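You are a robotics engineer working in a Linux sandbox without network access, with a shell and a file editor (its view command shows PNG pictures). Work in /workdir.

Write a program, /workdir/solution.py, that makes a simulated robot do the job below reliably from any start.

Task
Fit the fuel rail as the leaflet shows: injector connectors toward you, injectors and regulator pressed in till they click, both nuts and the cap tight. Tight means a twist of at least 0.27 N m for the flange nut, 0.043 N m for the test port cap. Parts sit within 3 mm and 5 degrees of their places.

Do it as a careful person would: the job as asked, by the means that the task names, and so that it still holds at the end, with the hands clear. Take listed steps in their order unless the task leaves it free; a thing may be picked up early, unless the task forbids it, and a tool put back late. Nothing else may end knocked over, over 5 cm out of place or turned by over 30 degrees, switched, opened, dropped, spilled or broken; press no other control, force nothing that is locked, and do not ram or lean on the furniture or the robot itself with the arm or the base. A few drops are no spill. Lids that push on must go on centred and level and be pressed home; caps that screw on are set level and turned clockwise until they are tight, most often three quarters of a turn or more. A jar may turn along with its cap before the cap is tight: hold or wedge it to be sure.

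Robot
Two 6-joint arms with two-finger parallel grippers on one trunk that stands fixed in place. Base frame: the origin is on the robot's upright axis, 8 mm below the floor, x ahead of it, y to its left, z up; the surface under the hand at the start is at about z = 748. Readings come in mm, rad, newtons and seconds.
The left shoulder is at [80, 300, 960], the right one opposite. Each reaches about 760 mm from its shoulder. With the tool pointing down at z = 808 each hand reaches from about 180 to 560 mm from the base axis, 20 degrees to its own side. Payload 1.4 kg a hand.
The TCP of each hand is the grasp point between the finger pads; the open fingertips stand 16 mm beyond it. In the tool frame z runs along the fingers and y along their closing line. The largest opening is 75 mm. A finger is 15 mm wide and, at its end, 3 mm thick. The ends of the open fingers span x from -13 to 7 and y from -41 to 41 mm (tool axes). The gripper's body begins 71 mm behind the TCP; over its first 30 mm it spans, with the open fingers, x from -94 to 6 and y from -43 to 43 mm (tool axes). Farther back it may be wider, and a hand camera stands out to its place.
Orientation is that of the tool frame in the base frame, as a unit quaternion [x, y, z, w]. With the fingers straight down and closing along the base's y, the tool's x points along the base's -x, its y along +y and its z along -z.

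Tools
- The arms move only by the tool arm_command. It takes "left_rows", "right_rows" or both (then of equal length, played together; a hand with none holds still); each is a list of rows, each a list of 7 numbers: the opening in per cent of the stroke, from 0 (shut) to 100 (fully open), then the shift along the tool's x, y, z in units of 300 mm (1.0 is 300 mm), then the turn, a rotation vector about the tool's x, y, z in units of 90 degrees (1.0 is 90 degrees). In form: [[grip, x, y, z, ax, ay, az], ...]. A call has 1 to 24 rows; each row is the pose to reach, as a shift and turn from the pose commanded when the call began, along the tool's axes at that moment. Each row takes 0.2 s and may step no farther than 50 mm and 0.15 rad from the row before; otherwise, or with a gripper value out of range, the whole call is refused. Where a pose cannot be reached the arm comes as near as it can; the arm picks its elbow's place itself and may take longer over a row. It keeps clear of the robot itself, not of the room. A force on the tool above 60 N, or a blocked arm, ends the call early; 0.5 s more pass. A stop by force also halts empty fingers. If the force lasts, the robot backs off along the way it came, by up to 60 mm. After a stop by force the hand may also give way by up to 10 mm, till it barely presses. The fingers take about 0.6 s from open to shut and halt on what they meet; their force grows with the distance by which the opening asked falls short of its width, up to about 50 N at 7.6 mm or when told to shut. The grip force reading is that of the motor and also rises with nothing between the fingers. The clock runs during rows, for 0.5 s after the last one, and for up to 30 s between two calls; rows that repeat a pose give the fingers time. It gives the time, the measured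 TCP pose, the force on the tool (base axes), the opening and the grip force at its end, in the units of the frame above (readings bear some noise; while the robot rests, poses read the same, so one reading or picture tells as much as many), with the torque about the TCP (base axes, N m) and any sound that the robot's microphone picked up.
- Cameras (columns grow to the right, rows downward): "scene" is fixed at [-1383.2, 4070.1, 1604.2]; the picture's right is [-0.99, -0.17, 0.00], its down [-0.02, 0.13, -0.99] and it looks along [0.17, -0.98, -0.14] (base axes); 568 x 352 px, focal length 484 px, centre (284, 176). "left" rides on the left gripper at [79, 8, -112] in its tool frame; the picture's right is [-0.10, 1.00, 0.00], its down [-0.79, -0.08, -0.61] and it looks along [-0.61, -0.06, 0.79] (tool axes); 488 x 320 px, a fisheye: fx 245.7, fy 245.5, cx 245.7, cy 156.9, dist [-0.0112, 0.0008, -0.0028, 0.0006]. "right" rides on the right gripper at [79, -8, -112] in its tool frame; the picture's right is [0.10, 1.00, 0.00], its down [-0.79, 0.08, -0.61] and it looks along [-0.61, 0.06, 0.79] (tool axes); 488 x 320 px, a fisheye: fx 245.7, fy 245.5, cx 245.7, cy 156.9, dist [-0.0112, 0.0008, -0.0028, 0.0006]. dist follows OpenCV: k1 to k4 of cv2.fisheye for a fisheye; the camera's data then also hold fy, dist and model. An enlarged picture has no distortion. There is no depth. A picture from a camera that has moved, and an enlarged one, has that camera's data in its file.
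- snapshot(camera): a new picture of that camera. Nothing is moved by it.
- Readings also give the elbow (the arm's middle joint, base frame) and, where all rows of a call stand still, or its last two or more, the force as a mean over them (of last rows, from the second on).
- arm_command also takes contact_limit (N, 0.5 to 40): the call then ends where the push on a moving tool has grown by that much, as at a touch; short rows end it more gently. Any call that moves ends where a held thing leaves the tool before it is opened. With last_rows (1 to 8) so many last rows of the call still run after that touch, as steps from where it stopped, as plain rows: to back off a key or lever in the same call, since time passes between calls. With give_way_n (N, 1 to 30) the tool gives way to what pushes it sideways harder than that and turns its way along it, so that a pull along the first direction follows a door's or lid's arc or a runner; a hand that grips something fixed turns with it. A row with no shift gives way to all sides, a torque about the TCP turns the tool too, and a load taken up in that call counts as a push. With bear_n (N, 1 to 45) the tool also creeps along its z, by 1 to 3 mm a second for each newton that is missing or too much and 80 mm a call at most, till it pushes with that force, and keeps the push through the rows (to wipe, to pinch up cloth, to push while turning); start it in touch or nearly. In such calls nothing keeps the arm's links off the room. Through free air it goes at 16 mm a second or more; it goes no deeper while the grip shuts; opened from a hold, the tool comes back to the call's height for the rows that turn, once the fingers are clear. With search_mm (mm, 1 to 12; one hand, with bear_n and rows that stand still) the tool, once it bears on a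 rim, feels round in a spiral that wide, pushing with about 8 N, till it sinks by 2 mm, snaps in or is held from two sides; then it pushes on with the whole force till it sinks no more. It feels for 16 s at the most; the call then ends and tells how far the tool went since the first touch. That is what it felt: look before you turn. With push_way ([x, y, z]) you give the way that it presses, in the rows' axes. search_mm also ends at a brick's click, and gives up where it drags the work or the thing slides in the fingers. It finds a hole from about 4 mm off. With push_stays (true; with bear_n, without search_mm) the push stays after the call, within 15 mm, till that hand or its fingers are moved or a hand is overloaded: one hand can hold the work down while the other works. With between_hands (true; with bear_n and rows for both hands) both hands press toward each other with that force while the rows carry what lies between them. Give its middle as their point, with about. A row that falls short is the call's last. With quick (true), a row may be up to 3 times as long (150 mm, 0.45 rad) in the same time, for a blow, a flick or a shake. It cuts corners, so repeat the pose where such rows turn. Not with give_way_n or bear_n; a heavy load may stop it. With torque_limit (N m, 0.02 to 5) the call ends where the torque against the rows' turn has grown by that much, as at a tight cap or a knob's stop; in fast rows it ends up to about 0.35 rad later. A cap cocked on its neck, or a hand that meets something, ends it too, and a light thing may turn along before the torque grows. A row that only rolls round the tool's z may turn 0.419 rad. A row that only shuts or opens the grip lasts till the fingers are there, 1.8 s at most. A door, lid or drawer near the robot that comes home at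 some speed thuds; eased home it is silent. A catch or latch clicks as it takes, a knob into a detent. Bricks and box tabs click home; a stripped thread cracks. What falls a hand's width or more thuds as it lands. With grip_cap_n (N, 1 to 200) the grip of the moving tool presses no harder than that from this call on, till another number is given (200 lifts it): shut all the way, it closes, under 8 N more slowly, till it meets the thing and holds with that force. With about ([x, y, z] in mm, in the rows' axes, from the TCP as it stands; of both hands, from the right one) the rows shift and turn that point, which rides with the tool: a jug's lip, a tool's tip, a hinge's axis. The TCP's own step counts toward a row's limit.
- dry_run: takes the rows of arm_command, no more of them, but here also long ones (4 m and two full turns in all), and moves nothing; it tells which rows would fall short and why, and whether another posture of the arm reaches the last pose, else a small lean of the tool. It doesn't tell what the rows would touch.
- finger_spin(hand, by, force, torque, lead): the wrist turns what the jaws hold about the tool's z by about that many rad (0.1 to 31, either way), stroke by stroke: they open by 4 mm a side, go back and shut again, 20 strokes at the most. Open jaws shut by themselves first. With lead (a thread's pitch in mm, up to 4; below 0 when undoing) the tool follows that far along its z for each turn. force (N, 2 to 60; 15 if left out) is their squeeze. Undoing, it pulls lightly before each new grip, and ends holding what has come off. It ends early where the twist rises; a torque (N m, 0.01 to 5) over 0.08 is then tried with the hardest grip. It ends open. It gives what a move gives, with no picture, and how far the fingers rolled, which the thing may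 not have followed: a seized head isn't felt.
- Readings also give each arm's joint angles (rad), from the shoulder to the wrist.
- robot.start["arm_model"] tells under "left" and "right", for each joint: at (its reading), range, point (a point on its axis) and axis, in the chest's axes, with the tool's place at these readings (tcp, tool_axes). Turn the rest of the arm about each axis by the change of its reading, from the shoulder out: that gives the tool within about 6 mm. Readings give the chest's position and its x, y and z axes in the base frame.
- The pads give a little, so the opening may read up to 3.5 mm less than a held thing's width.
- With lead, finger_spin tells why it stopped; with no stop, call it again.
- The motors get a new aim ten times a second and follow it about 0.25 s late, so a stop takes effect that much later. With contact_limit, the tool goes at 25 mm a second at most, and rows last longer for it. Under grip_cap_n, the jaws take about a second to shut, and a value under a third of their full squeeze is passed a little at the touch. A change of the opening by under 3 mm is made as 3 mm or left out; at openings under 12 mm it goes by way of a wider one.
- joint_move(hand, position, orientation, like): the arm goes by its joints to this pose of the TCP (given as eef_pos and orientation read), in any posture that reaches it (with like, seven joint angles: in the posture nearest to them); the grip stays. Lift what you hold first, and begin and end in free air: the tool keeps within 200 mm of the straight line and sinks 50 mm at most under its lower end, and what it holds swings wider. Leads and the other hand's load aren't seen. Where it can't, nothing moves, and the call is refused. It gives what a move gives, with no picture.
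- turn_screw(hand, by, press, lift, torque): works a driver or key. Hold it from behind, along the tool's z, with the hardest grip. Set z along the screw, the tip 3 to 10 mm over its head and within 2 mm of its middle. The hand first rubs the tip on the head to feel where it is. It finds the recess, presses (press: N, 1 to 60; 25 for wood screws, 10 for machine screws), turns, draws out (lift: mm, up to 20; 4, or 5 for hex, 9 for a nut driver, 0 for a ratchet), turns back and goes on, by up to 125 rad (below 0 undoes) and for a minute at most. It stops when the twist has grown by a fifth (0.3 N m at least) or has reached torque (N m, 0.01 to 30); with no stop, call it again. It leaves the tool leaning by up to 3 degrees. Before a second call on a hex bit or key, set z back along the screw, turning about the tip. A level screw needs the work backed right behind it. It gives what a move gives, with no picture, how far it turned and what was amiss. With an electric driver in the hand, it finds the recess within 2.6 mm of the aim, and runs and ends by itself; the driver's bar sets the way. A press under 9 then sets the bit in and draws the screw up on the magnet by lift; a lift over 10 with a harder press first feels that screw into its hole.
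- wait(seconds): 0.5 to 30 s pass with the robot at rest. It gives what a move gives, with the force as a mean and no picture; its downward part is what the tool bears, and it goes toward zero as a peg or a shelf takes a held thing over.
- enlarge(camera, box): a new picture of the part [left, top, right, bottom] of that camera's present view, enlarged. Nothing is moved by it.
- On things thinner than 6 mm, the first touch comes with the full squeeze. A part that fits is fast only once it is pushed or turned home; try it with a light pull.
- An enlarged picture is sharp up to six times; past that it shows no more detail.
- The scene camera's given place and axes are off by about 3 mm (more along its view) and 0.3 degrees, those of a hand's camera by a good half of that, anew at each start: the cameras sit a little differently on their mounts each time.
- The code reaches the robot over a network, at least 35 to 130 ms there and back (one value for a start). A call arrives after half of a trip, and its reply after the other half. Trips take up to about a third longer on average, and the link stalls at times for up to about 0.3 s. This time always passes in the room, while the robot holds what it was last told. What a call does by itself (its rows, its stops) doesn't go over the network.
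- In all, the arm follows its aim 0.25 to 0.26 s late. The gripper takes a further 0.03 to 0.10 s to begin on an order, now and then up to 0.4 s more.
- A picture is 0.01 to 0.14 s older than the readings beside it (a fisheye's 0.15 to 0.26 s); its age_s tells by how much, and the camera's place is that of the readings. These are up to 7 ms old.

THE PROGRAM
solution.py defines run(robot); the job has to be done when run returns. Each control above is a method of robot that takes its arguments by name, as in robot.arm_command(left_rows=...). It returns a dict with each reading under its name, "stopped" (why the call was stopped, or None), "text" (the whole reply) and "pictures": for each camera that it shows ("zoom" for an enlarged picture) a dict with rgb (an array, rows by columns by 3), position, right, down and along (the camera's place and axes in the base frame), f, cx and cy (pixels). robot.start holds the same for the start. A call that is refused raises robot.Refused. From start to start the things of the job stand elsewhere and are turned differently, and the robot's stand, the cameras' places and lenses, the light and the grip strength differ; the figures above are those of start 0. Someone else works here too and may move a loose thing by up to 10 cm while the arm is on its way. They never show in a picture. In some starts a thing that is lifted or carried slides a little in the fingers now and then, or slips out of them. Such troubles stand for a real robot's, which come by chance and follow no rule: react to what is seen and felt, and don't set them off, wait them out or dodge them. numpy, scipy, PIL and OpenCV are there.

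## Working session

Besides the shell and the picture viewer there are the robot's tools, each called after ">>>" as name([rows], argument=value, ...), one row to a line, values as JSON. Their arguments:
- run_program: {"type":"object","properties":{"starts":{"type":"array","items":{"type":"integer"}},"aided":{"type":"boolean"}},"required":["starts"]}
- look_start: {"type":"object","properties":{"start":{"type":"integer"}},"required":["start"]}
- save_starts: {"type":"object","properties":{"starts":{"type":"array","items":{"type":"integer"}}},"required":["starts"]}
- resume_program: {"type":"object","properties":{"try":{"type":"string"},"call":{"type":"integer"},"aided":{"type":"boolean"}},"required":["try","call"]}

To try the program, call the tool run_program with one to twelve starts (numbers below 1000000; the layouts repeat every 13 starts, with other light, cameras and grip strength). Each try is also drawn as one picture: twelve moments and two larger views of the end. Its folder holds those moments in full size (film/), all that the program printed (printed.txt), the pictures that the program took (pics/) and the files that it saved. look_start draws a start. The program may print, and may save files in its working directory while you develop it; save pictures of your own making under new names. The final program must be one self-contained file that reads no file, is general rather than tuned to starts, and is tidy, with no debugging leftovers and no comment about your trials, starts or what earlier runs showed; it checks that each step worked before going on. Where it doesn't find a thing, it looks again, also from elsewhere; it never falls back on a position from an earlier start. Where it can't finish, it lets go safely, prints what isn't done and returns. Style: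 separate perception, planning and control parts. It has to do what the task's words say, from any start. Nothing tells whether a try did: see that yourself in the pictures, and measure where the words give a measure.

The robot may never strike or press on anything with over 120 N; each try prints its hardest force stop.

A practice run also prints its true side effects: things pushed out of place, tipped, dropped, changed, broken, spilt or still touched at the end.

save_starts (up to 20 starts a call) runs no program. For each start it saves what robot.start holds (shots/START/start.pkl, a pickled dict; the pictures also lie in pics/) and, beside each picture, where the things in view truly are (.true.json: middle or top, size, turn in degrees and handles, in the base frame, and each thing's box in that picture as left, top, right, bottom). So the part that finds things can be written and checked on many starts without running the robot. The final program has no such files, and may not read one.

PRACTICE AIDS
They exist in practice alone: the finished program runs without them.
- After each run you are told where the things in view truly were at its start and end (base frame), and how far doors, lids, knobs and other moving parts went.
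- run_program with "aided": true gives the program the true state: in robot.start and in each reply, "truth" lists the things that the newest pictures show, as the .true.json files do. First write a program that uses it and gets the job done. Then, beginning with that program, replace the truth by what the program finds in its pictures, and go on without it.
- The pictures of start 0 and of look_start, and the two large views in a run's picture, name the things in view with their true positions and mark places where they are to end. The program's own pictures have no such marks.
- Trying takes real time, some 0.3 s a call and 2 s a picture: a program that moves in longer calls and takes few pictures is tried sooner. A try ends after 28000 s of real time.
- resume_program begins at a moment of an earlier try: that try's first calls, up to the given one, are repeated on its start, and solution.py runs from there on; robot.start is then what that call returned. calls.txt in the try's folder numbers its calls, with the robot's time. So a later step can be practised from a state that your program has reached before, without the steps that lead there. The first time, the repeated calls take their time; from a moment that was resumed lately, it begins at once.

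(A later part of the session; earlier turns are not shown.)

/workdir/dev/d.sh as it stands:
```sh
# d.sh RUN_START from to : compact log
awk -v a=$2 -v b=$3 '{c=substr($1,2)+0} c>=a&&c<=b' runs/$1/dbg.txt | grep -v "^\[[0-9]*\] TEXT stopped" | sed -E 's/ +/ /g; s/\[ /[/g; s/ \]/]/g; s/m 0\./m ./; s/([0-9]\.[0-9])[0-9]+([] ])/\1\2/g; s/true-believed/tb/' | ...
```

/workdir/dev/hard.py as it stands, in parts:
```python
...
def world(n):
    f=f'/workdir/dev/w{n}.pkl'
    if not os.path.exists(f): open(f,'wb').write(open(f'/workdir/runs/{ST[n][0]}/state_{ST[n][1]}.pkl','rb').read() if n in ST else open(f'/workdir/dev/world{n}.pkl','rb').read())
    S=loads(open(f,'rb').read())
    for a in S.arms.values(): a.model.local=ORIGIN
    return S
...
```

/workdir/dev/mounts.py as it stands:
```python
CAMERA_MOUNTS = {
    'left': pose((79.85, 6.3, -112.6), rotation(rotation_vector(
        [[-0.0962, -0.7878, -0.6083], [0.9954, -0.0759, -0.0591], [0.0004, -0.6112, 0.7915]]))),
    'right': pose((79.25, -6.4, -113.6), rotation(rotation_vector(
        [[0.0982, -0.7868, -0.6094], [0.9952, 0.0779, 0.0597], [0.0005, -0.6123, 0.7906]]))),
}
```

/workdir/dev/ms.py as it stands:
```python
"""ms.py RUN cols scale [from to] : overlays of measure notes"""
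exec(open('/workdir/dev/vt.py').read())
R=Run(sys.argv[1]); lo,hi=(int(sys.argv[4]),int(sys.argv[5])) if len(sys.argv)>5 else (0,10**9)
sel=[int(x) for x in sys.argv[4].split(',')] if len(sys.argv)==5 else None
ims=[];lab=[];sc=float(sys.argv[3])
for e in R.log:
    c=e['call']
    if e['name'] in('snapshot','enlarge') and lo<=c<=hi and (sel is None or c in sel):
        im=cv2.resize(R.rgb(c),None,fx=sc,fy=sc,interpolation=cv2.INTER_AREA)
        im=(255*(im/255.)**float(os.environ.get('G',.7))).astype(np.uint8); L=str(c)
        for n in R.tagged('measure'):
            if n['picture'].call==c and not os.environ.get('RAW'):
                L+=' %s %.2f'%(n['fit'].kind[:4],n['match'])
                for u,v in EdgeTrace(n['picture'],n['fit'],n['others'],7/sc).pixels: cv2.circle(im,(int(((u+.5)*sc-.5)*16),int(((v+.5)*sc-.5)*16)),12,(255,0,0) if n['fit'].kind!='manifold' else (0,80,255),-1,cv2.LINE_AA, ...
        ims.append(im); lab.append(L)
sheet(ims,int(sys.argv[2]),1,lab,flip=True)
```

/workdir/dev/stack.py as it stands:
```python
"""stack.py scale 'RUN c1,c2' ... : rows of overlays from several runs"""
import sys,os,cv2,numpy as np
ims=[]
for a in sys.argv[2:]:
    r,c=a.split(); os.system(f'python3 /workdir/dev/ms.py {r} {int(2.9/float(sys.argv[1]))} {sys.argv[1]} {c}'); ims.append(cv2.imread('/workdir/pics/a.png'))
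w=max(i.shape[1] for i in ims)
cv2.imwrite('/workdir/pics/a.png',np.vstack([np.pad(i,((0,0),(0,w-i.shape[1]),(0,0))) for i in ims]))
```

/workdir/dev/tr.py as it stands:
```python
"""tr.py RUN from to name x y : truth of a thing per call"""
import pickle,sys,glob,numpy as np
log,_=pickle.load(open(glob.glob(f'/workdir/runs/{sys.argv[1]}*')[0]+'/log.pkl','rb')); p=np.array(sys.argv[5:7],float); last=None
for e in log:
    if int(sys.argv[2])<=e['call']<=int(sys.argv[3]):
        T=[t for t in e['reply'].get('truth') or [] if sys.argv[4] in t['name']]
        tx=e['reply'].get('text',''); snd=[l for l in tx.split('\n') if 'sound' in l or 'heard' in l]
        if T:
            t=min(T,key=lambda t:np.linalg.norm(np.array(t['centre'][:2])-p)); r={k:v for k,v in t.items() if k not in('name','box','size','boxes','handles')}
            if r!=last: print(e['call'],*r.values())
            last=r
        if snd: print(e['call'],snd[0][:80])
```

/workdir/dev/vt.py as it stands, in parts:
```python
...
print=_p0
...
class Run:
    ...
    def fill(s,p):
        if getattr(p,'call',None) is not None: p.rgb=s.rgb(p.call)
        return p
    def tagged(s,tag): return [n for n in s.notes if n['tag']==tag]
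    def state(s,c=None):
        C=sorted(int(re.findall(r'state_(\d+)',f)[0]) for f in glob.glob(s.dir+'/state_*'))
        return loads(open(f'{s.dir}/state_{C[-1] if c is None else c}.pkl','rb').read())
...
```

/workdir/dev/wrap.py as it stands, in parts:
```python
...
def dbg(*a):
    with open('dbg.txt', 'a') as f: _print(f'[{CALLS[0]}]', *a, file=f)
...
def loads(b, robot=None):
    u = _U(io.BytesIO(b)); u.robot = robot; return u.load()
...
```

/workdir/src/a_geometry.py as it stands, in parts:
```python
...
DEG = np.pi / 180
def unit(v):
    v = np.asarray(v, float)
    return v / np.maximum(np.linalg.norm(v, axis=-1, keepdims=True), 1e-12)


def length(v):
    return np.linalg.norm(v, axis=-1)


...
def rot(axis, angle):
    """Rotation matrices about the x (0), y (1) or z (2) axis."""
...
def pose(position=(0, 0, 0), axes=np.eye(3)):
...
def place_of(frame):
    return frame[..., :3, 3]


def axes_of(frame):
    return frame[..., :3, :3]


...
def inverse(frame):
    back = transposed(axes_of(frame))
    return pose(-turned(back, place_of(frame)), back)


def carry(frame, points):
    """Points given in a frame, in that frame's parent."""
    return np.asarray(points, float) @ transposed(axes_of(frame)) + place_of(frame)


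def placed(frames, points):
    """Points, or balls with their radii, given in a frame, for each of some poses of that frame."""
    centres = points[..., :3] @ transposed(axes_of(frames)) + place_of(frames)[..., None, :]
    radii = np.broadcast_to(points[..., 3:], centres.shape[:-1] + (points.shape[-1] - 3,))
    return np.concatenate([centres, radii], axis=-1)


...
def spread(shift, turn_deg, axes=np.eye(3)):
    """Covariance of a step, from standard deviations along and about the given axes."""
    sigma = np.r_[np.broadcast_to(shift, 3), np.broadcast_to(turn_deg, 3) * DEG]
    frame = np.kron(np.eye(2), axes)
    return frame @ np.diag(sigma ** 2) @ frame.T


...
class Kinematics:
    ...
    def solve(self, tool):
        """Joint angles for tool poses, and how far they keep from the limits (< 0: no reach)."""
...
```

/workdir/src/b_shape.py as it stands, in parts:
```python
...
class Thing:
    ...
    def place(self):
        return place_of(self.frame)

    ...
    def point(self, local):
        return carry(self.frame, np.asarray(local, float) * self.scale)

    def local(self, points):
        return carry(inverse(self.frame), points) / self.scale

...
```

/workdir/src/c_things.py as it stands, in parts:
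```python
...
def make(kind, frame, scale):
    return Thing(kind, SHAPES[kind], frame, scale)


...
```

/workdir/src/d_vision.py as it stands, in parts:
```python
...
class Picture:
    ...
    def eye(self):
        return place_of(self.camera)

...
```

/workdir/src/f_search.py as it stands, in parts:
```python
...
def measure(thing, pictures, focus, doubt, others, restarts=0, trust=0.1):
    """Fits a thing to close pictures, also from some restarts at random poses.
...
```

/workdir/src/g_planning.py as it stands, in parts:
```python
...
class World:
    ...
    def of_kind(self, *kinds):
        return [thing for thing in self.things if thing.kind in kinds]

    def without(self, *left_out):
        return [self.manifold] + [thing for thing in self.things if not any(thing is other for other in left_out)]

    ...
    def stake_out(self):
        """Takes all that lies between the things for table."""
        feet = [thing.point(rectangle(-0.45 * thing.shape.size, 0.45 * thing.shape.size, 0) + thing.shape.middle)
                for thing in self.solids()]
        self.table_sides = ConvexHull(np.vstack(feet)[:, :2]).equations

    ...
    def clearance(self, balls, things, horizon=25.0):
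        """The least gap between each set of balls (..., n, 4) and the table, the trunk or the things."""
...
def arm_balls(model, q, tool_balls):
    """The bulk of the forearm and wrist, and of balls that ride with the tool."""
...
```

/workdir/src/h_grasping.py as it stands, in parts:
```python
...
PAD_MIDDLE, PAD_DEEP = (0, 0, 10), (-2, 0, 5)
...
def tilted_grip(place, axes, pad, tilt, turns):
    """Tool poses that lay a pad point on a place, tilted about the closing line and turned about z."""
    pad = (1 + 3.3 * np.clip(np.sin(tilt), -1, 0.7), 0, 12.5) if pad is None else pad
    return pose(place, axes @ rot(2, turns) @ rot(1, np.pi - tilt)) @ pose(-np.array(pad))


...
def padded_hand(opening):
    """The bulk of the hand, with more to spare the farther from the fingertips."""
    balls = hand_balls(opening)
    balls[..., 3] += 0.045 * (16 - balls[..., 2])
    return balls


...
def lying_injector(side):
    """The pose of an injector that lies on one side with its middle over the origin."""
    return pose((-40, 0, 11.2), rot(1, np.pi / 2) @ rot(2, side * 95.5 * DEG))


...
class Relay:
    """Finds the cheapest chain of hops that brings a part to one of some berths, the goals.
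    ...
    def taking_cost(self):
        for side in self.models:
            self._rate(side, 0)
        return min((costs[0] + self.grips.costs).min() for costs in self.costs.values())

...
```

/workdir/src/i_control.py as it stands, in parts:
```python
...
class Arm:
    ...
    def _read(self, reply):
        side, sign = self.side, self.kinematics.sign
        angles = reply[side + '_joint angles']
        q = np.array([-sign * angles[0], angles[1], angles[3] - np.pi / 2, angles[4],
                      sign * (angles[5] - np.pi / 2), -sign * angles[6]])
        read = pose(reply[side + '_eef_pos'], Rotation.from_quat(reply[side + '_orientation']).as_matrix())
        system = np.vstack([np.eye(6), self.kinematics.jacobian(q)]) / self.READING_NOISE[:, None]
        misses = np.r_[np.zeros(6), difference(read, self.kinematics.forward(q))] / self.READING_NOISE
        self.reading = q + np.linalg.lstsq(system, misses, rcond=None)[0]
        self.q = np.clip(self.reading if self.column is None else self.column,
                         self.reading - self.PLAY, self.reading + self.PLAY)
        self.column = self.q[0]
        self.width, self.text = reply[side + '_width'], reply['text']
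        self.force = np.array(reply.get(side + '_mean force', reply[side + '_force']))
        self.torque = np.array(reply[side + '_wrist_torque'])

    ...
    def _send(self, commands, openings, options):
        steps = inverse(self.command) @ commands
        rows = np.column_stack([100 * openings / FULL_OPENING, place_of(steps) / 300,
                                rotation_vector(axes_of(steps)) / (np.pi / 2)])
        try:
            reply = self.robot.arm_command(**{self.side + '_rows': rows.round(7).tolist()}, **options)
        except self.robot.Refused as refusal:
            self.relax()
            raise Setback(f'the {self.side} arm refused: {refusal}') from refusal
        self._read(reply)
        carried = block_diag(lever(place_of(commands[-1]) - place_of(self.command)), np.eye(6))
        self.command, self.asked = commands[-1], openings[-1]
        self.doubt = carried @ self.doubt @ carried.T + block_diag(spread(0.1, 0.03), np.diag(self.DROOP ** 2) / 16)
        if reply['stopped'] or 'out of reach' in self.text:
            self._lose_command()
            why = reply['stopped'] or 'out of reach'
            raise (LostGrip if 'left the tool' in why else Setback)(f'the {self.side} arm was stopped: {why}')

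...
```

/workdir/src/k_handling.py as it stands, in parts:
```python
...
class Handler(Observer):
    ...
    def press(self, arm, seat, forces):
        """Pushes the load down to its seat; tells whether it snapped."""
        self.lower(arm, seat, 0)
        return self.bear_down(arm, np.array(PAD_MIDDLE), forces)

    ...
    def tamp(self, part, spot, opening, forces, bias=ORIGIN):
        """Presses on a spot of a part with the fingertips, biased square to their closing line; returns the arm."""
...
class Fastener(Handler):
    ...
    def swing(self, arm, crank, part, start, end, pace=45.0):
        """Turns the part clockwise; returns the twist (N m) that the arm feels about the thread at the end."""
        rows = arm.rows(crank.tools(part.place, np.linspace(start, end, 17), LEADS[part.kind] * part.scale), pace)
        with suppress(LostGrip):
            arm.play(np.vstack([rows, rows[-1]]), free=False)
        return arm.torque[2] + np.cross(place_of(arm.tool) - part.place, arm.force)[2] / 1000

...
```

```bash
cd /workdir && cat src/g_planning.py | sed -n 1,227p
```

```text
# =============================================================================
# Planning
# =============================================================================

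JOINT_REACH = np.array([450.0, 450.0, 350.0, 240.0, 170.0, 90.0])    # mm of travel that a rad stands for
JOINT_MARGIN = 0.06
TRUNK_EDGE = np.array([160.0, 882.0])    # x and z of the front edge of the plate that the arms stand on


class World:
    """What is known to be on the table."""

    def __init__(self):
        self.things, self.manifold, self.table_sides = [], None, None

    @property
    def table(self):
        return self.manifold.place[2]

    @property
    def scale(self):
        return self.manifold.scale

    def of_kind(self, *kinds):
        return [thing for thing in self.things if thing.kind in kinds]

    def without(self, *left_out):
        return [self.manifold] + [thing for thing in self.things if not any(thing is other for other in left_out)]

    def solids(self, *left_out):
        return [thing for thing in self.without(*left_out) if thing.kind != 'unknown']

    def stake_out(self):
        """Takes all that lies between the things for table."""
        feet = [thing.point(rectangle(-0.45 * thing.shape.size, 0.45 * thing.shape.size, 0) + thing.shape.middle)
                for thing in self.solids()]
        self.table_sides = ConvexHull(np.vstack(feet)[:, :2]).equations

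    def over_table(self, points):
        return (points[..., :2] @ self.table_sides[:, :2].T + self.table_sides[:, 2]).max(axis=-1) < 0

    def with_fitted(self, kinds):
        """This world with all seats of these kinds filled as well."""
        world = copy(self)
        world.things = self.things + [make(kind, pose(self.manifold.point(seat), axes_of(self.manifold.frame)), self.scale)
                                      for kind in kinds for seat in SEATS[kind]]
        return world

    def ground(self, points):
        """The points dropped onto the table, the manifold or a block."""
        eye = np.array([500.0, 0.0, 1e5])
        rays = unit(np.column_stack([points[:, :2], np.full(len(points), self.table)]) - eye)
        hits = [thing.first_hit(eye, rays) for thing in [self.manifold] + self.of_kind('seal block', 'parts block')]
        return np.column_stack([points[:, :2], np.maximum(eye[2] + np.min(hits, axis=0) * rays[:, 2], self.table)])

    def rested(self, thing):
        """The thing raised or lowered a little, so that it rests on what is under it, unless it stands in a hole."""
        if thing.kind in ('injector', 'regulator') and axis_of(thing.frame)[2] > 0.94:
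            return thing
        points = thing.point(thing.shape.edges[thing.shape.edges[:, 8] == 0, :3])
        heights = points[:, 2] - self.ground(points)[:, 2]
        lowest = heights[heights > -9].min(initial=10)
        return thing.at(shifted(thing.frame, -lowest * (lowest < 10) * Z))

    def clearance(self, balls, things, horizon=25.0):
        """The least gap between each set of balls (..., n, 4) and the table, the trunk or the things."""
        flat = balls.reshape(-1, 4)
        gaps = np.minimum(flat[:, 2] - self.table, length(np.maximum(flat[:, ::2] - TRUNK_EDGE, 0)))
        reach = horizon + flat[:, 3].max(initial=0)
        for thing in things:
            offset = flat[:, :3] - thing.middle
            rows = np.flatnonzero(np.einsum('ij,ij->i', offset, offset) < (length(thing.size) / 2 + reach) ** 2)
            if len(rows):
                gaps[rows] = np.minimum(gaps[rows], thing.distance(flat[rows, :3], reach))
        return np.minimum((gaps - flat[:, 3]).reshape(balls.shape[:-1]).min(axis=-1), horizon)


def arm_balls(model, q, tool_balls):
    """The bulk of the forearm and wrist, and of balls that ride with the tool."""
    joints = model.kinematics.chain(q + model.offsets)[1] + model.shift
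    elbow, knuckle, centre = (joints[..., k, None, :] for k in (2, 3, 4))
    links = np.concatenate([elbow + np.linspace(0.4, 1, 4)[:, None] * (knuckle - elbow), centre], axis=-2)
    links = np.concatenate([links, np.full(links.shape[:-1] + (1,), 48.0)], axis=-1)
    return np.concatenate([links, placed(model.tool(q), tool_balls)], axis=-2)


def arm_as_thing(model, q, tool_balls, margin):
    """One arm as an obstacle to the other."""
    shoulder, elbow = model.kinematics.chain(q)[1][1:3]
    shape = Shape()
    for *centre, radius in np.vstack([np.linspace([*shoulder, 55], [*elbow, 55], 4), arm_balls(model, q, tool_balls)]):
        shape.rod(centre, Z, radius + margin, -radius - margin, radius + margin)
        shape.lathe(centre, Z, [(0, -radius, ''), (radius, -radius / 2, ''), (radius, radius / 2, ''), (0, radius, '')])
    return Thing('arm', shape, np.eye(4))


def travel_length(a, b):
    return length((b - a) * JOINT_REACH)


class Router:
    """Finds free ways for one arm with the balls that ride with its tool."""

    def __init__(self, world, model, things, tool_balls):
        self.world, self.model, self.things, self.tool_balls = world, model, things, tool_balls

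    def gaps(self, q):
        gaps = self.world.clearance(arm_balls(self.model, q, self.tool_balls), self.things)
        return np.where(place_of(self.model.tool(q))[..., 0] > 190, gaps, -1.0)

    @staticmethod
    def _free(a, b, ends):
        """The wanted gap shrinks toward the ends of the way to the gaps that these have."""
        q = np.linspace(a, b, int(travel_length(a, b) / 9) + 2)
        spans = np.array([travel_length(end, q) for end, _, _ in ends])
        wanted = np.minimum(np.min([gap - 1 + 0.12 * span for (_, gap, _), span in zip(ends, spans)], axis=0), 16)
        for stride in (5, 1):
            for (_, _, router), span in zip(ends, spans):
                rows = np.flatnonzero(span <= 3 * spans.min(axis=0))[::stride]
                if len(rows) and (router.gaps(q[rows]) < wanted[rows]).any():
                    return False
        return True

    def route(self, start, goal, arriving):
        """Joint readings to pass from start to goal; None if no way is found.

        arriving is the router for the opening that the fingers take halfway.
        """
        ends = [(q, float(router.gaps(q)), router) for q, router in ((start, self), (goal, arriving))]
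        if self._free(start, goal, ends):
            return [goal]
        exits = [self._exits(q, ends) for q in (start, goal)]
        ways = [[a, b] for a in exits[0] for b in exits[1]]
        ways += [[a, self._raised((a + b) / 2, lift), b] for a, b in ways[:12] for lift in (60, 130)]
        ways += [[a, self._hub((a + b) / 2), b] for a in exits[0] for b in exits[1]]
        ways = [way for way in ways if all(q is not None for q in way)]
        ways.sort(key=lambda way: sum(map(travel_length, [start] + way, way + [goal])))
        for way in ways[:250]:
            if all(self._free(a, b, ends) for a, b in zip(way, way[1:])):
                return way + [goal]
        return self._grown([[[end, q] for q in options] for end, options in zip((start, goal), exits)], ends)

    def _grown(self, trees, ends):
        """A way found by growing the free ways from both ends toward random postures until they meet."""
        random, limits = np.random.default_rng(0), self.model.kinematics.LIMITS + [0.1, -0.1]
        for turn in range(500):
            near, far = trees[turn % 2], trees[1 - turn % 2]
            aim = np.clip(random.normal(near[random.integers(len(near))][-1], 0.4), *limits.T)
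            way = min(near, key=lambda way: travel_length(way[-1], aim))
            q = way[-1] + (aim - way[-1]) * min(1, random.uniform(20, 160) / travel_length(way[-1], aim))
            solved, margin = self.model.solve(self.model.tool(q))
            if margin > 0.03 and np.allclose(solved, q, atol=1e-3) and self._free(way[-1], q, ends):
                near.append(way + [q])
                for other in sorted(far, key=lambda way: travel_length(way[-1], q))[:2]:
                    if self._free(q, other[-1], ends):
                        return self._shortened((near[-1] + other[::-1])[::1 - 2 * (turn % 2)], ends)
        return None

    def _shortened(self, way, ends):
        """The way after its first posture, without needless detours."""
        step = next((k for k in range(len(way) - 1, 1, -1) if self._free(way[0], way[k], ends)), 1)
        return [way[step]] + (self._shortened(way[step:], ends) if step < len(way) - 1 else [])

    def _exits(self, q, ends):
        """The posture itself, and postures in freer air to which it has a straight way."""
        tool = self.model.tool(q)
        inward = unit((self.model.kinematics.base - place_of(tool)) * [1, 1, 0])
        ways = [Z, -axis_of(tool), unit(Z + inward), unit(Z - axis_of(tool)), inward]
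        options, margin = self.model.solve(shifted(tool, np.array([d * way for d in (35, 80, 150) for way in ways])))
        return [q] + [option for option in options[margin > 0.03] if self._free(q, option, ends)]

    def _raised(self, q, lift):
        raised, margin = self.model.solve(shifted(self.model.tool(q), lift * Z))
        return raised if margin > 0.03 else None

    @staticmethod
    def _hub(q):
        """A drawn-in, high posture facing the same way."""
        return np.array([q[0], 0.1, -0.15, 1.05, q[4] / 2, q[5]])


def camera_poses(target, distances, aims):
    """Camera poses all round a target that put it at the given angles above the picture's middle."""
    grid = np.meshgrid(np.arange(0, 360, 22.5) * DEG, np.array([25, 38, 50, 62, 74, 86]) * DEG, distances,
                       np.arange(0, 360, 22.5) * DEG, aims, indexing='ij')
    azimuth, elevation, distance, roll, aim = (values.ravel() for values in grid)
    axes = rot(2, azimuth) @ rot(1, np.pi / 2 + elevation) @ rot(2, roll)
    return pose(target - distance[:, None] * axes[..., 2], axes @ rot(0, -aim))


def plan_view(router, start, points, distances, earlier=(), steepness=0.0):
    """Joint readings from which the camera sees most of the points, unlike the earlier camera poses.

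    Returns them with their merit, or None.
    """
    model, target = router.model, points.mean(axis=0)
    cameras = camera_poses(target, distances, (0.2, 0.36))
    q, margin = model.solve(cameras @ inverse(model.mount))
    rows = np.flatnonzero((margin > 2 * JOINT_MARGIN) & (np.abs(q[:, 0]) < 1.3))
    if not len(rows):
        return None
    cameras, q = cameras[rows], q[rows]
    eyes, members = np.unique(np.round(place_of(cameras)), axis=0, return_inverse=True)
    seen = np.ones((len(eyes), len(points)), bool)
    for eye, row in zip(eyes, seen):
        for thing in router.things:
            if length(np.cross(thing.middle - eye, unit(target - eye))) < length(thing.size) / 2 + 60:
                row &= thing.first_hit(eye, unit(points - eye)) > length(points - eye) - 1
    local = (points - place_of(cameras)[:, None]) @ axes_of(cameras)
    sideways, upward = np.arctan2(local[..., 0], local[..., 2]), -np.arctan2(local[..., 1], local[..., 2])
    framed = (np.abs(sideways) < 0.85) & (upward < 0.6) & ((upward > 0.05) | (np.abs(sideways) < 0.2) & (upward > -0.2))
    shown = (seen[members.ravel()] & framed).mean(axis=1)
    sight = unit(target - place_of(cameras))
    merit = 2 * shown - travel_length(start, q) / 2500 - length(target - place_of(cameras)) / 900
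    merit = merit - steepness * sight[:, 2]
    if len(earlier):
        earlier = np.array(earlier)
        parallax = angle_between(sight[:, None], target - place_of(earlier)).min(axis=1)
        twist = angle_between(axis_of(cameras, 0)[:, None], axis_of(earlier, 0)).min(axis=1)
        merit = merit + 1.5 * np.minimum(parallax, 0.7) + 0.3 * np.minimum(twist, 0.7)
    order = np.argsort(-merit)
    order = order[shown[order] > 0.25]
    for chunk in np.array_split(order, len(order) // 60 + 1):
        free = chunk[router.gaps(q[chunk]) > 18] if len(chunk) else chunk
        if len(free):
            return q[free[0]], merit[free[0]]
    return None
```

```bash
cd /workdir && cat > dev/gmap.py <<'EOF'
"""share of yaws at which a lying injector behind the wall can be taken"""
exec(open('/workdir/dev/vt.py').read())
for n in sys.argv[1:]:
    S=loads(open(f'/workdir/dev/w{n}.pkl','rb').read()); W=S.world; W.stake_out(); M=W.manifold; s=W.scale
    L=W.of_kind('leaflet')[0]; t=time.time()
    print('L',n,'man',M.place[:2].round(),'s %.2f'%s,'leaflet foot',M.local(L.point([(0,-227,0),(0,227,0)]))[:,:2].round().tolist(),'drv',W.of_kind('driver')[0].place[:2].round(),'bases',[M.local(m.kinematics.base)[:2].round().tolist() for m in S.calibration.models.values()])
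    W.things=[t for t in W.things if t.kind not in('injector','regulator')]
    for x in (150,185):
        row=''
        for y in range(240,-241,-30):
            k=0
            for yaw in np.arange(6)*60*DEG+.3:
                r=lying_injector(1); p=make('injector',pose(M.point((x,y,2)),rot(2,yaw))@pose(s*place_of(r),axes_of(r)),s)
                k+=Relay(W,S.calibration.models,p,[]).taking_cost()<2.6
            row+=str(k) if k else '.'
        print('  x',x,row,flush=True)
EOF
(timeout 560 python3 dev/gmap.py 0 2 4 > /tmp/g1.txt 2>&1 &) ; timeout 560 python3 dev/gmap.py 5 7 8 > /tmp/g2.txt 2>&1; sleep 20; cat /tmp/g1.txt /tmp/g2.txt
```

```text
L 0 man [526. -52.] s 1.00 leaflet foot [[193.0, -247.0], [240.0, 195.0]] drv [ 558. -499.] bases [[-452.0, 370.0], [-476.0, -229.0]]
  x 150 6521........12345
  x 185 64411.......13446
L 2 man [507.   9.] s 0.87 leaflet foot [[227.0, -351.0], [261.0, 158.0]] drv [ 411. -434.] bases [[-541.0, 284.0], [-478.0, -400.0]]
  x 150 6511.......123566
  x 185 654331..212456666
L 4 man [519. -19.] s 1.00 leaflet foot [[256.0, -218.0], [236.0, 228.0]] drv [ 462. -477.] bases [[-457.0, 325.0], [-463.0, -277.0]]
  x 150 6521........12345
  x 185 54311........2345
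L 5 man [566. -33.] s 0.87 leaflet foot [[254.0, -156.0], [285.0, 355.0]] drv [ 513. -485.] bases [[-564.0, 408.0], [-594.0, -281.0]]
  x 150 6521...........22
  x 185 4321..........121
L 7 man [533. -25.] s 0.92 leaflet foot [[316.0, -324.0], [212.0, 124.0]] drv [ 550. -478.] bases [[-481.0, 399.0], [-540.0, -252.0]]
  x 150 6532.........1344
  x 185 65521........2334
L 8 man [ 504. -155.] s 0.89 leaflet foot [[213.0, -102.0], [389.0, 341.0]] drv [ 594. -584.] bases [[-514.0, 500.0], [-497.0, -177.0]]
  x 150 5421....111123456
  x 185 5411...3334456555
```

```bash
cd /workdir && cat > dev/rmap.py <<'EOF'
"""room left when a held rod's tip is put behind the wall"""
exec(open('/workdir/dev/vt.py').read())
rng=np.random.default_rng(0); N=5000
az,ti,ro=rng.uniform(-1.7,1.7,N),rng.uniform(0,1.4,N),rng.uniform(-np.pi,np.pi,N)
AX=rot(2,az)@rot(1,np.pi-ti)@rot(2,ro)
for n in sys.argv[1:]:
    S=loads(open(f'/workdir/dev/w{n}.pkl','rb').read()); W=S.world; W.stake_out(); M=W.manifold; s=W.scale
    W.things=[t for t in W.things if t.kind not in('injector','regulator')]; print('L',n)
    for name,reach,tilts,w in (('inj',51,(0,-30,30),22),('drv',125,(0,30),29)):
      for tilt in tilts:
        grip=tilted_grip(s*reach*Z,np.eye(3),PAD_MIDDLE,tilt*DEG,0.); F=inverse(grip)
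        rod=np.array([(0,0,z*s,(6.4 if z<20 else 11) if name=='inj' else (9.5 if z<25 else 4 if z<72 else 14.5)) for z in np.arange(6,reach-10,8)]); balls=np.vstack([padded_hand(w*s),placed(F,rod)])
        out=[]
        for x in (140,180):
            row=''
            for y in range(200,-201,-40):
                best=(-9,'.')
                for side,m in S.calibration.models.items():
                    tools=pose(M.point((x,y,0))+17*Z,AX)@pose(-carry(F,rod[0,:3])); q,mg=m.solve(tools); q=q[mg>.06][:400]
                    if len(q):
                        c=W.clearance(arm_balls(m,q,balls),W.without(),9).max()
                        if c>1.5: best=(c,'B' if best[1]!='.' else side[0])
                row+=best[1]
            out.append(row)
        print('  ',name,'%3d'%tilt,*out,flush=True)
EOF
(timeout 500 python3 dev/rmap.py 0 2 4 > /tmp/g1.txt 2>&1 &) ; timeout 500 python3 dev/rmap.py 5 7 8 > /tmp/g2.txt 2>&1; sleep 8; paste /tmp/g1.txt /tmp/g2.txt
```

```text
L 0	L 5
   inj   0 lll...rrrrr llllBrrrrrr	   inj   0 ll.......rr llll...rrrr
   inj -30 ll......rrr lll..rrrrrr	   inj -30 ll.......rr lll......rr
   inj  30 lllBrrrrrrr llllBrrrrrr	   inj  30 llll...rrrr llll...rrrr
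   drv   0 BBBBBBBBrrr BBBBBBBBBBr	   drv   0 BllBBBBBrrr BBBBBBBBBBr
   drv  30 BBBBBBBBBBr BBBBBBBBBBr	   drv  30 BBBBBBBBBBr BBBBBBBBBBr
L 2	L 7
   inj   0 llllrrrrrrr llBBBBBBrrr	   inj   0 llll.....rr llllBrrrrrr
   inj -30 ll..rr.rrrr lllBBBBrrrr	   inj -30 lll......rr llll....rrr
   inj  30 llBBBBBBrrr llBBBBBBrrr	   inj  30 lllllBBrrrr lllllBrrrrr
   drv   0 BBBBBBBBBBB BBBBBBBBBBB	   drv   0 BlBBBBBBBrr BBBBBBBBBBr
   drv  30 BBBBBBBBBBB BBBBBBBBBBB	   drv  30 BBBBBBBBBBr BBBBBBBBBBB
L 4	L 8
   inj   0 ll.......rr llllBrrrrrr	   inj   0 BBBrrrrrrrr BBBBrrrrrrr
   inj -30 ll.......rr lll.l..rrrr	   inj -30 BBrrrrrrrrr BBBrrrrrrrr
   inj  30 lllllBBrrrr llllBBrrrrr	   inj  30 BBBBrrrrrrr BBBBrrrrrrr
   drv   0 BlBBBBBBBrB lBBBBBBBBBr	   drv   0 BBBBBBrrrrr BBBBBBBBrrr
   drv  30 BBBBBBBBBBB BBBBBBBBBBB	   drv  30 BBBBBBBBrrr BBBBBBBBrrr
```

```bash
cd /workdir
cat > dev/sl.py <<'EOF'
"""sl.py RUN : true offset/tilt of each seal from sight to result (relative to its final good place)"""
import pickle,sys,glob,re,numpy as np
for d in sorted(glob.glob(f'/workdir/runs/{sys.argv[1]}*')):
    log,_=pickle.load(open(d+'/log.pkl','rb')); by={e['call']:e for e in log}; L=open(d+'/dbg.txt').read()
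    seals=lambda c:[t for t in by[c]['reply'].get('truth') or [] if 'seal' in t['name']]
    for m in re.finditer(r'\[(\d+)\]   sight [^\n]*seal true(?:(?!sight).)*?\[(\d+)\]  tamp(?:.*?)\[(\d+)\]   press.*?\[(\d+)\] RESULT ([\d.]+) mm ([\d.]+)',L,re.S):
        a,t,p,r=map(int,m.groups()[:4]); out=[]
        if float(m[6])<float(sys.argv[2]): continue
        side=[k for k in by[p].get('args',by[p].get('kw')) if 'rows' in k][0][:-5]; P=np.array(by[p]['reply'][side+'_eef_pos'])
        near=lambda c:min(seals(c),key=lambda s:np.linalg.norm(s['centre']-P),default=None)
        good=[s['centre'] for c in by for s in seals(c) if c>r and np.linalg.norm(s['centre']-P)<40 and list(s.values())[list(s).index('centre')+3 if 0 else 0] is not None]
        G=np.median(good,axis=0) if good else np.array(near(r)['centre'])
        for c in range(a+1,p+2):
            s=near(c)
            if s and by[c]['name']=='arm_command' and (c<=t or c>=p-1):
                tilt=[v for k,v in s.items() if 'tilt' in k or 'lean' in k][0]; o='%s%d,%d,%d/%d'%('T' if c==p-1 else 'P' if c==p else '',*(s['centre']-G),tilt)
                if not out or o!=out[-1]: out.append(o)
        print(d[-2:],a,*out,'=>',m[6])
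EOF
python3 dev/sl.py 052 2.7; python3 dev/sl.py 052_start5[01] 0
```

```text
40 227 1,1,9/1 -1,1,4/1 0,1,3/5 T0,0,2/2 P0,1,0/8 0,1,1/8 => 8.1
46 209 -1,0,8/1 -1,-1,3/1 T-1,-1,3/1 P0,0,0/8 0,0,1/7 => 5.6
46 250 -1,0,3/1 T-1,0,3/1 P-1,0,1/4 -1,1,1/4 => 4.6
46 323 1,3,4/3 1,2,3/7 1,2,2/13 T1,2,2/13 P1,1,0/8 1,1,1/7 => 6.1
47 183 -2,1,6/1 -2,0,2/1 T-2,0,2/1 P-1,0,1/9 -1,0,1/9 => 8.1
47 222 -1,1,2/0 T-1,1,2/0 P0,1,-1/8 0,1,0/6 => 5.4
49 155 -2,1,2/11 -2,1,2/13 T-2,1,1/12 P-2,1,0/11 -1,1,1/9 => 8.8
49 225 2,-1,0/4 2,-2,-2/9 T2,-2,-2/9 P4,-6,1/46 4,-5,3/51 => 21.8
49 266 0,-1,1/26 T0,0,0/23 P0,-1,0/25 -2,1,3/19 => 23.4
50 212 0,1,2/1 T0,1,2/1 P0,0,0/9 0,0,0/9 => 6.2
51 249 1,1,8/1 0,1,3/0 0,1,2/2 0,1,2/3 T0,1,2/3 P0,0,0/7 0,0,0/6 => 3.9
54 267 -3,-3,9/0 -3,-3,3/4 -2,-2,1/19 -3,-2,1/19 -2,-2,2/19 -3,-2,2/20 T-3,-2,2/19 P-3,-2,0/18 -3,-2,1/19 => 23.8
54 336 -2,2,6/1 -1,1,2/1 T-1,1,2/1 P0,1,0/6 0,0,0/6 => 3.4
50 150 0,1,10/1 0,1,3/1 -1,0,1/3 T-1,0,0/1 P0,0,-2/0 0,0,-1/0 => 0.7
50 180 -1,1,9/1 -1,1,2/1 T-1,1,2/1 P0,0,-2/0 0,0,0/0 => 0.7
50 212 0,1,2/1 T0,1,2/1 P0,0,0/9 0,0,0/9 => 6.2
50 255 0,1,8/1 1,0,3/1 1,1,3/1 1,0,2/4 T1,0,2/4 P0,0,0/8 0,0,0/0 => 1.0
51 159 -1,1,7/1 -1,1,2/1 -1,0,2/1 T0,0,1/6 P0,0,-2/0 0,0,0/0 => 0.6
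51 188 -1,1,2/7 -1,1,1/5 T-1,1,1/5 P0,0,-2/0 0,0,0/0 => 0.5
51 217 -1,0,3/1 -1,0,2/1 T0,0,1/1 P0,0,-1/0 0,0,-1/0 => 0.8
51 249 1,1,8/1 0,1,3/0 0,1,2/2 0,1,2/3 T0,1,2/3 P0,0,0/7 0,0,0/6 => 3.9
```

```bash
cd /workdir && sh dev/d.sh 052_start54 250 262 | grep -E "see|grip" | cut -c1-100; grep "RESULT.*seal" runs/052_start54/dbg.txt | cut -c1-80; python3 dev/stack.py 0.65 '052_start54 255,259,266,267' '052_start46 313,315,322,323'
```

```text
[252] see manifold m .66 n 545 [0.2 -1.0 1.0] [-0.1 0.0 0.0]
[252] see seal m .77 n 340 [0.9 -0.3 0.2] [0.3 0.6 -0.]
[254] see seal m .81 n 349 [1.8 -0.6 -1.9] [-0.0 0.0 0.]
[256] see seal m .83 n 409 [0.2 0.1 0.6] [-0.0 0.0 -0.]
[257] at grip [0.2 -0.2 0.4] [-8.4 -1.4 0.4]
[258] gripped 17.6 20.8 [-0.7 -0.2 -0.7] [5.0 0.9 2.2]
[260] see held seal m .57 n 307 [0.3 0.5 0.1] [-0.1 -0.1 -0.]
[262] see manifold m .84 n 752 [0.9 0.5 0.3] [-0.2 -0.1 0.0]
[221] RESULT 0.8 mm 0.8 deg seal true-believed [ 3.79 -5.09 -0.91] yaw -155 tilt
[252] RESULT 1.1 mm 0.7 deg seal true-believed [ 3.56 -5.23 -0.91] yaw -97 tilt 
[283] RESULT 3.3 mm 23.8 deg seal true-believed [-0.66 -6.37  1.09] yaw -41 tilt
[320] RESULT 1.1 mm 0.8 deg seal true-believed [ 2.34 -4.37 -0.91] yaw -173 tilt
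[352] RESULT 1.3 mm 3.4 deg seal true-believed [ 4.02 -4.94 -0.91] yaw -125 tilt
[363] RESULT 0.7 mm 0.6 deg seal true-believed [ 4.02 -4.94 -0.91] yaw -125 tilt
```

View /workdir/pics/a.png

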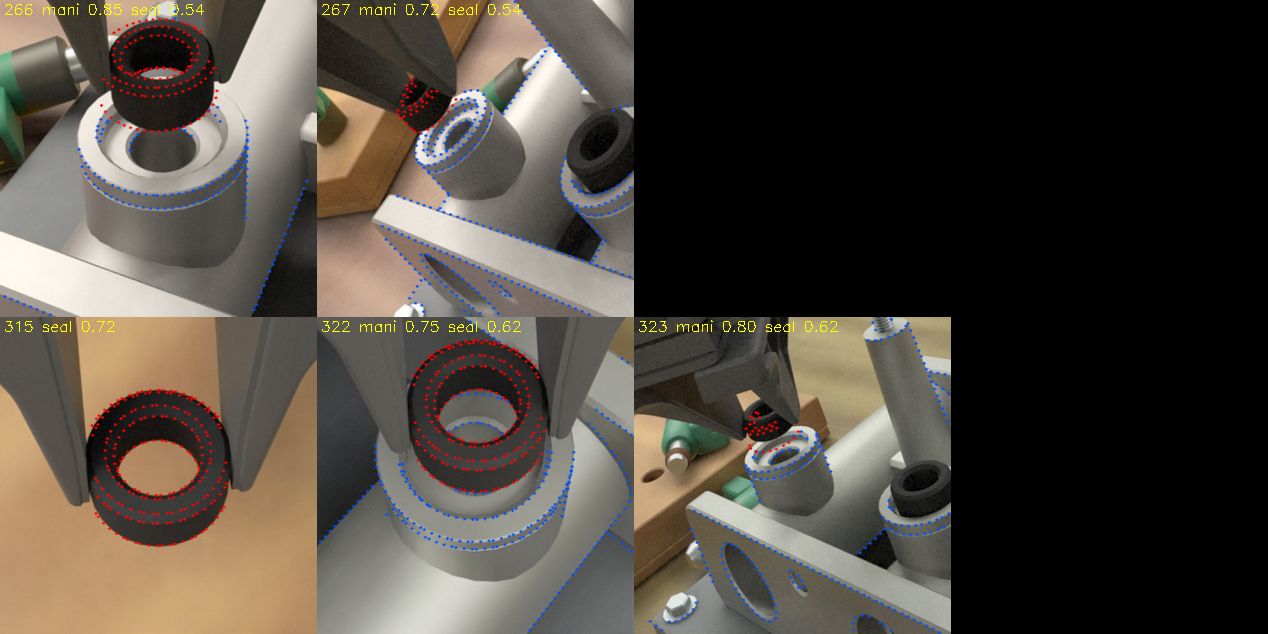

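```bash
cd /workdir && sed -n '/^def fit_edges/,$p' src/d_vision.py | sed -n 1,125p | grep -v '^$' | awk '/^def sweep/{s=1} /^def slide/{s=0} !s'; cat > dev/sg.py <<'EOF'
"""collects sights of a run: cases with pictures, guess, truth"""
exec(open('/workdir/dev/vt.py').read())
def cases(run):
  for d in sorted(glob.glob(f'/workdir/runs/{run}*')):
    R=Run(os.path.basename(d)+'/'); L=open(d+'/dbg.txt').read(); N=R.tagged('measure'); V=lambda s:np.array(s.split(),float)
    res=[(int(m[1]),m[4],V(m[5])) for m in re.finditer(r'\[(\d+)\] RESULT ([\d.]+) mm ([\d.]+) deg (\w+) true-believed \[(.*?)\]',L) if float(m[2])<2 and float(m[3])<3]
    S=R.state(); M=S.world.manifold
    seen=[]
    for c,k,tb in res:
        n=[n for n in N if n['picture'].call<=c and n['fit'].kind==k][-1]
        if k in('seal','spacer','nut','cap'): seen.append((n['fit'].place,tb))
    if len(seen)<4: continue
    P=np.array([p for p,_ in seen]); B=np.array([b for _,b in seen]); A=lambda p:np.c_[np.ones(len(p)),M.local(p)[:,1]/100]; co=np.linalg.lstsq(A(P),B,rcond=None)[0]
    for m in re.finditer(r'\[(\d+)\]   sight \[.*?\] (\w+) true-believed \[(.*?)\]',L):
        c=int(m[1]); G=[n for n in N if n['held'] and c-3<=n['picture'].call<=c]; G=[n for n in G if np.allclose(n['fit'].frame,G[-1]['fit'].frame)]
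        if len(G)<2 or abs(M.local(G[0]['fit'].place)[1])>175*M.scale: continue
        true=G[0]['fit'].middle+V(m[3])-(A(G[0]['fit'].place[None])@co)[0]
        yield dict(name=d[-2:]+':%d'%c,kind=m[2],pictures=[R.fill(n['picture']) for n in G],guess=G[0]['thing'],fit=G[0]['fit'],others=G[0]['others'],focus=G[0]['focus'],doubt=G[0]['doubt'],true=true)
EOF
cat > /tmp/t1.py <<'EOF'
exec(open('/workdir/dev/sg.py').read())
from collections import defaultdict
E=defaultdict(list)
for C in cases('052'):
    own,*wit=C['pictures']; los=unit(C['focus']-own.eye); A=swing(Z,los)
    d=spread((1.5,1.5,.1),.5,axes_of(own.camera)) if C['kind']=='seal' else C['doubt']
    f=measure(C['guess'],[own],C['focus'],d,C['others']); t=f.thing; e1=t.middle-C['true']; hand=C['others'][-1]
    g=measure(t,wit,C['focus'],spread((.4,.4,3),.4,A),C['others'],restarts=6)
    e0=C['fit'].middle-C['true']; e2=g.thing.middle-C['true']
    E[C['kind']].append([e0@los,e1@los,e2@los,length(e0[:2]),length(e2[:2]),g.match,g.count])
    if max(length(e0[:2]),length(e2[:2]))>2.2: print(C['name'],C['kind'],e0,e2,'%.2f'%g.match,g.count)
for k,v in E.items(): v=np.array(v); print(k,len(v),'mean',v[:,:3].mean(0),'rms',np.sqrt((v[:,:5]**2).mean(0)),'match',np.percentile(v[:,5],[0,10,50]),np.percentile(v[:,6],[0,10,50]))
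EOF
time python3 /tmp/t1.py
```

```text
def fit_edges(thing, pictures, doubt, others=(), blurs=(4, 2, 1, 1), expected=None, slack=0.001):
    """Moves a thing until its edges lie on those of the pictures.
    doubt is the covariance of its pose about expected (by default where it starts);
    blurs are the match tolerances in pixels, from coarse to fine;
    slack is by how much each picture's own place may be off.
    """
    expected = thing.frame if expected is None else expected
    stiffness = block_diag(np.linalg.inv(doubt), np.diag(np.repeat(np.broadcast_to(slack, len(pictures)), 3) ** -2.0))
    shifts = np.zeros((len(pictures), 3))
    for blur in blurs:
        stride = max(1, int(round(blur / 2.5)))
        traces = [EdgeTrace(picture, thing.at(shifted(thing.frame, shift)), others, 3 + blur / 2)
                  for picture, shift in zip(pictures, shifts)]
        jacobian = np.vstack([np.hstack([trace.jacobian, np.kron(slot, trace.jacobian[:, :3])])
                              for trace, slot in zip(traces, np.eye(len(traces)))])
        if len(jacobian) < 8:
            return Fit(thing, np.zeros((6, 6)), 0.0, 0)
        found = [trace.peaks(int(np.ceil(3 * blur / stride)), stride) for trace in traces]
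        offsets, strengths = (np.vstack(part) for part in zip(*found))
        strayed, step = np.r_[difference(thing.frame, expected), shifts.ravel()], np.zeros(len(stiffness))
        for sigma in blur * np.array([1.2, 1, 1, 0.8, 0.8, 0.7]):
            misses = offsets - (jacobian @ step)[:, None]
            votes = strengths ** 2 * np.exp(-0.5 * (misses / sigma) ** 2)
            votes /= votes.sum(axis=1, keepdims=True) + 0.08
            weight = votes.sum(axis=1) / (2 * sigma) ** 2
            pull = (votes * offsets).sum(axis=1) / (2 * sigma) ** 2
            information = jacobian.T @ (jacobian * weight[:, None])
            step = np.linalg.solve(information + stiffness, jacobian.T @ pull - stiffness @ strayed)
        thing, shifts = thing.at(nudged(thing.frame, step[:6])), shifts + step[6:].reshape(-1, 3)
    return Fit(thing, information[:6, :6], float(votes.sum(axis=1).mean()), len(jacobian))
def slide_onto_edges(thing, picture, span, others=(), keep=1):
    """The thing shifted square to the line of sight, by up to span, to where its edges match best."""
    sight = unit(thing.place - picture.eye)
    plane = np.stack([square_to(sight), np.cross(sight, square_to(sight))])
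    per_mm = picture.focal[0] / length(thing.place - picture.eye)
    stride = max(1, int(np.ceil(span * per_mm / 24)))
    trace = EdgeTrace(picture, thing, others, 3 + 2 * stride)
    if len(trace.rows) < 8:
        return [thing]
    steps = int(np.ceil(span * per_mm / stride))
    grid = np.stack(np.meshgrid(*[np.arange(-steps, steps + 1)] * 2), axis=-1) * stride / per_mm @ plane
    score = trace.shift_scores(grid.reshape(-1, 3), stride).reshape(grid.shape[:2]).astype(np.float32)
    tops = np.argwhere(score >= cv2.dilate(score, np.ones((3, 3))))
    tops = tops[np.argsort(-score[tuple(tops.T)])[:keep]]
    return [thing.at(shifted(thing.frame, grid[row, column])) for row, column in tops]
40:630 nut [-1.66 -3.45 -1.51] [-1.62 -3.72 -1.27] 0.43 119
41:253 seal [ 2.04  1.75 -1.73] [0.52 0.74 0.04] 0.63 94
46:663 rail [ 1.28  0.32 -2.01] [ 1.23 -3.71  1.41] 0.63 1877
46:1093 cap [0.13 1.77 1.7 ] [0.27 3.2  1.45] 0.55 97
48:180 seal [ 1.7  -1.42 -1.53] [0.23 0.17 0.65] 0.67 25
51:217 seal [ 2.29 -0.32  0.48] [1.03 0.46 0.85] 0.66 46
53:208 seal [ 0.61 -2.67 -3.12] [ 0.47 -0.73  0.07] 0.64 159
54:267 seal [ 2.47  1.66 -0.29] [ 2.45  1.59 -0.02] 0.62 121
seal 37 mean [ 0.76  1.78 -0.12] rms [1.4  2.03 0.65 1.3  0.92] match [0.38 0.54 0.68] [25. 46. 82.]
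injector 41 mean [-0.1  -0.23  0.07] rms [0.87 1.2  0.79 0.89 0.89] match [0.56 0.63 0.73] [ 57. 118. 273.]
spacer 15 mean [ 0.13 -0.32  0.3 ] rms [0.5  0.99 0.46 0.69 0.7 ] match [0.69 0.72 0.85] [61.  69.2 85. ]
rail 8 mean [-0.06 -0.46  0.43] rms [0.44 0.75 1.27 1.22 1.75] match [0.63 0.67 0.71] [1152.  1228.3 1851. ]
nut 14 mean [0.62 1.05 0.37] rms [1.04 1.47 0.94 1.52 1.51] match [0.34 0.47 0.69] [43. 51. 74.]
cap 5 mean [ 0.46 -0.59  0.87] rms [0.68 0.6  1.32 1.   1.61] match [0.55 0.61 0.76] [42.  44.8 60. ]
regulator 4 mean [0.3  0.11 0.48] rms [0.68 0.83 0.7  1.41 1.44] match [0.64 0.65 0.67] [192.  216.  289.5]
real	1m7.852s
user	1m22.431s
sys	0m0.691s
```

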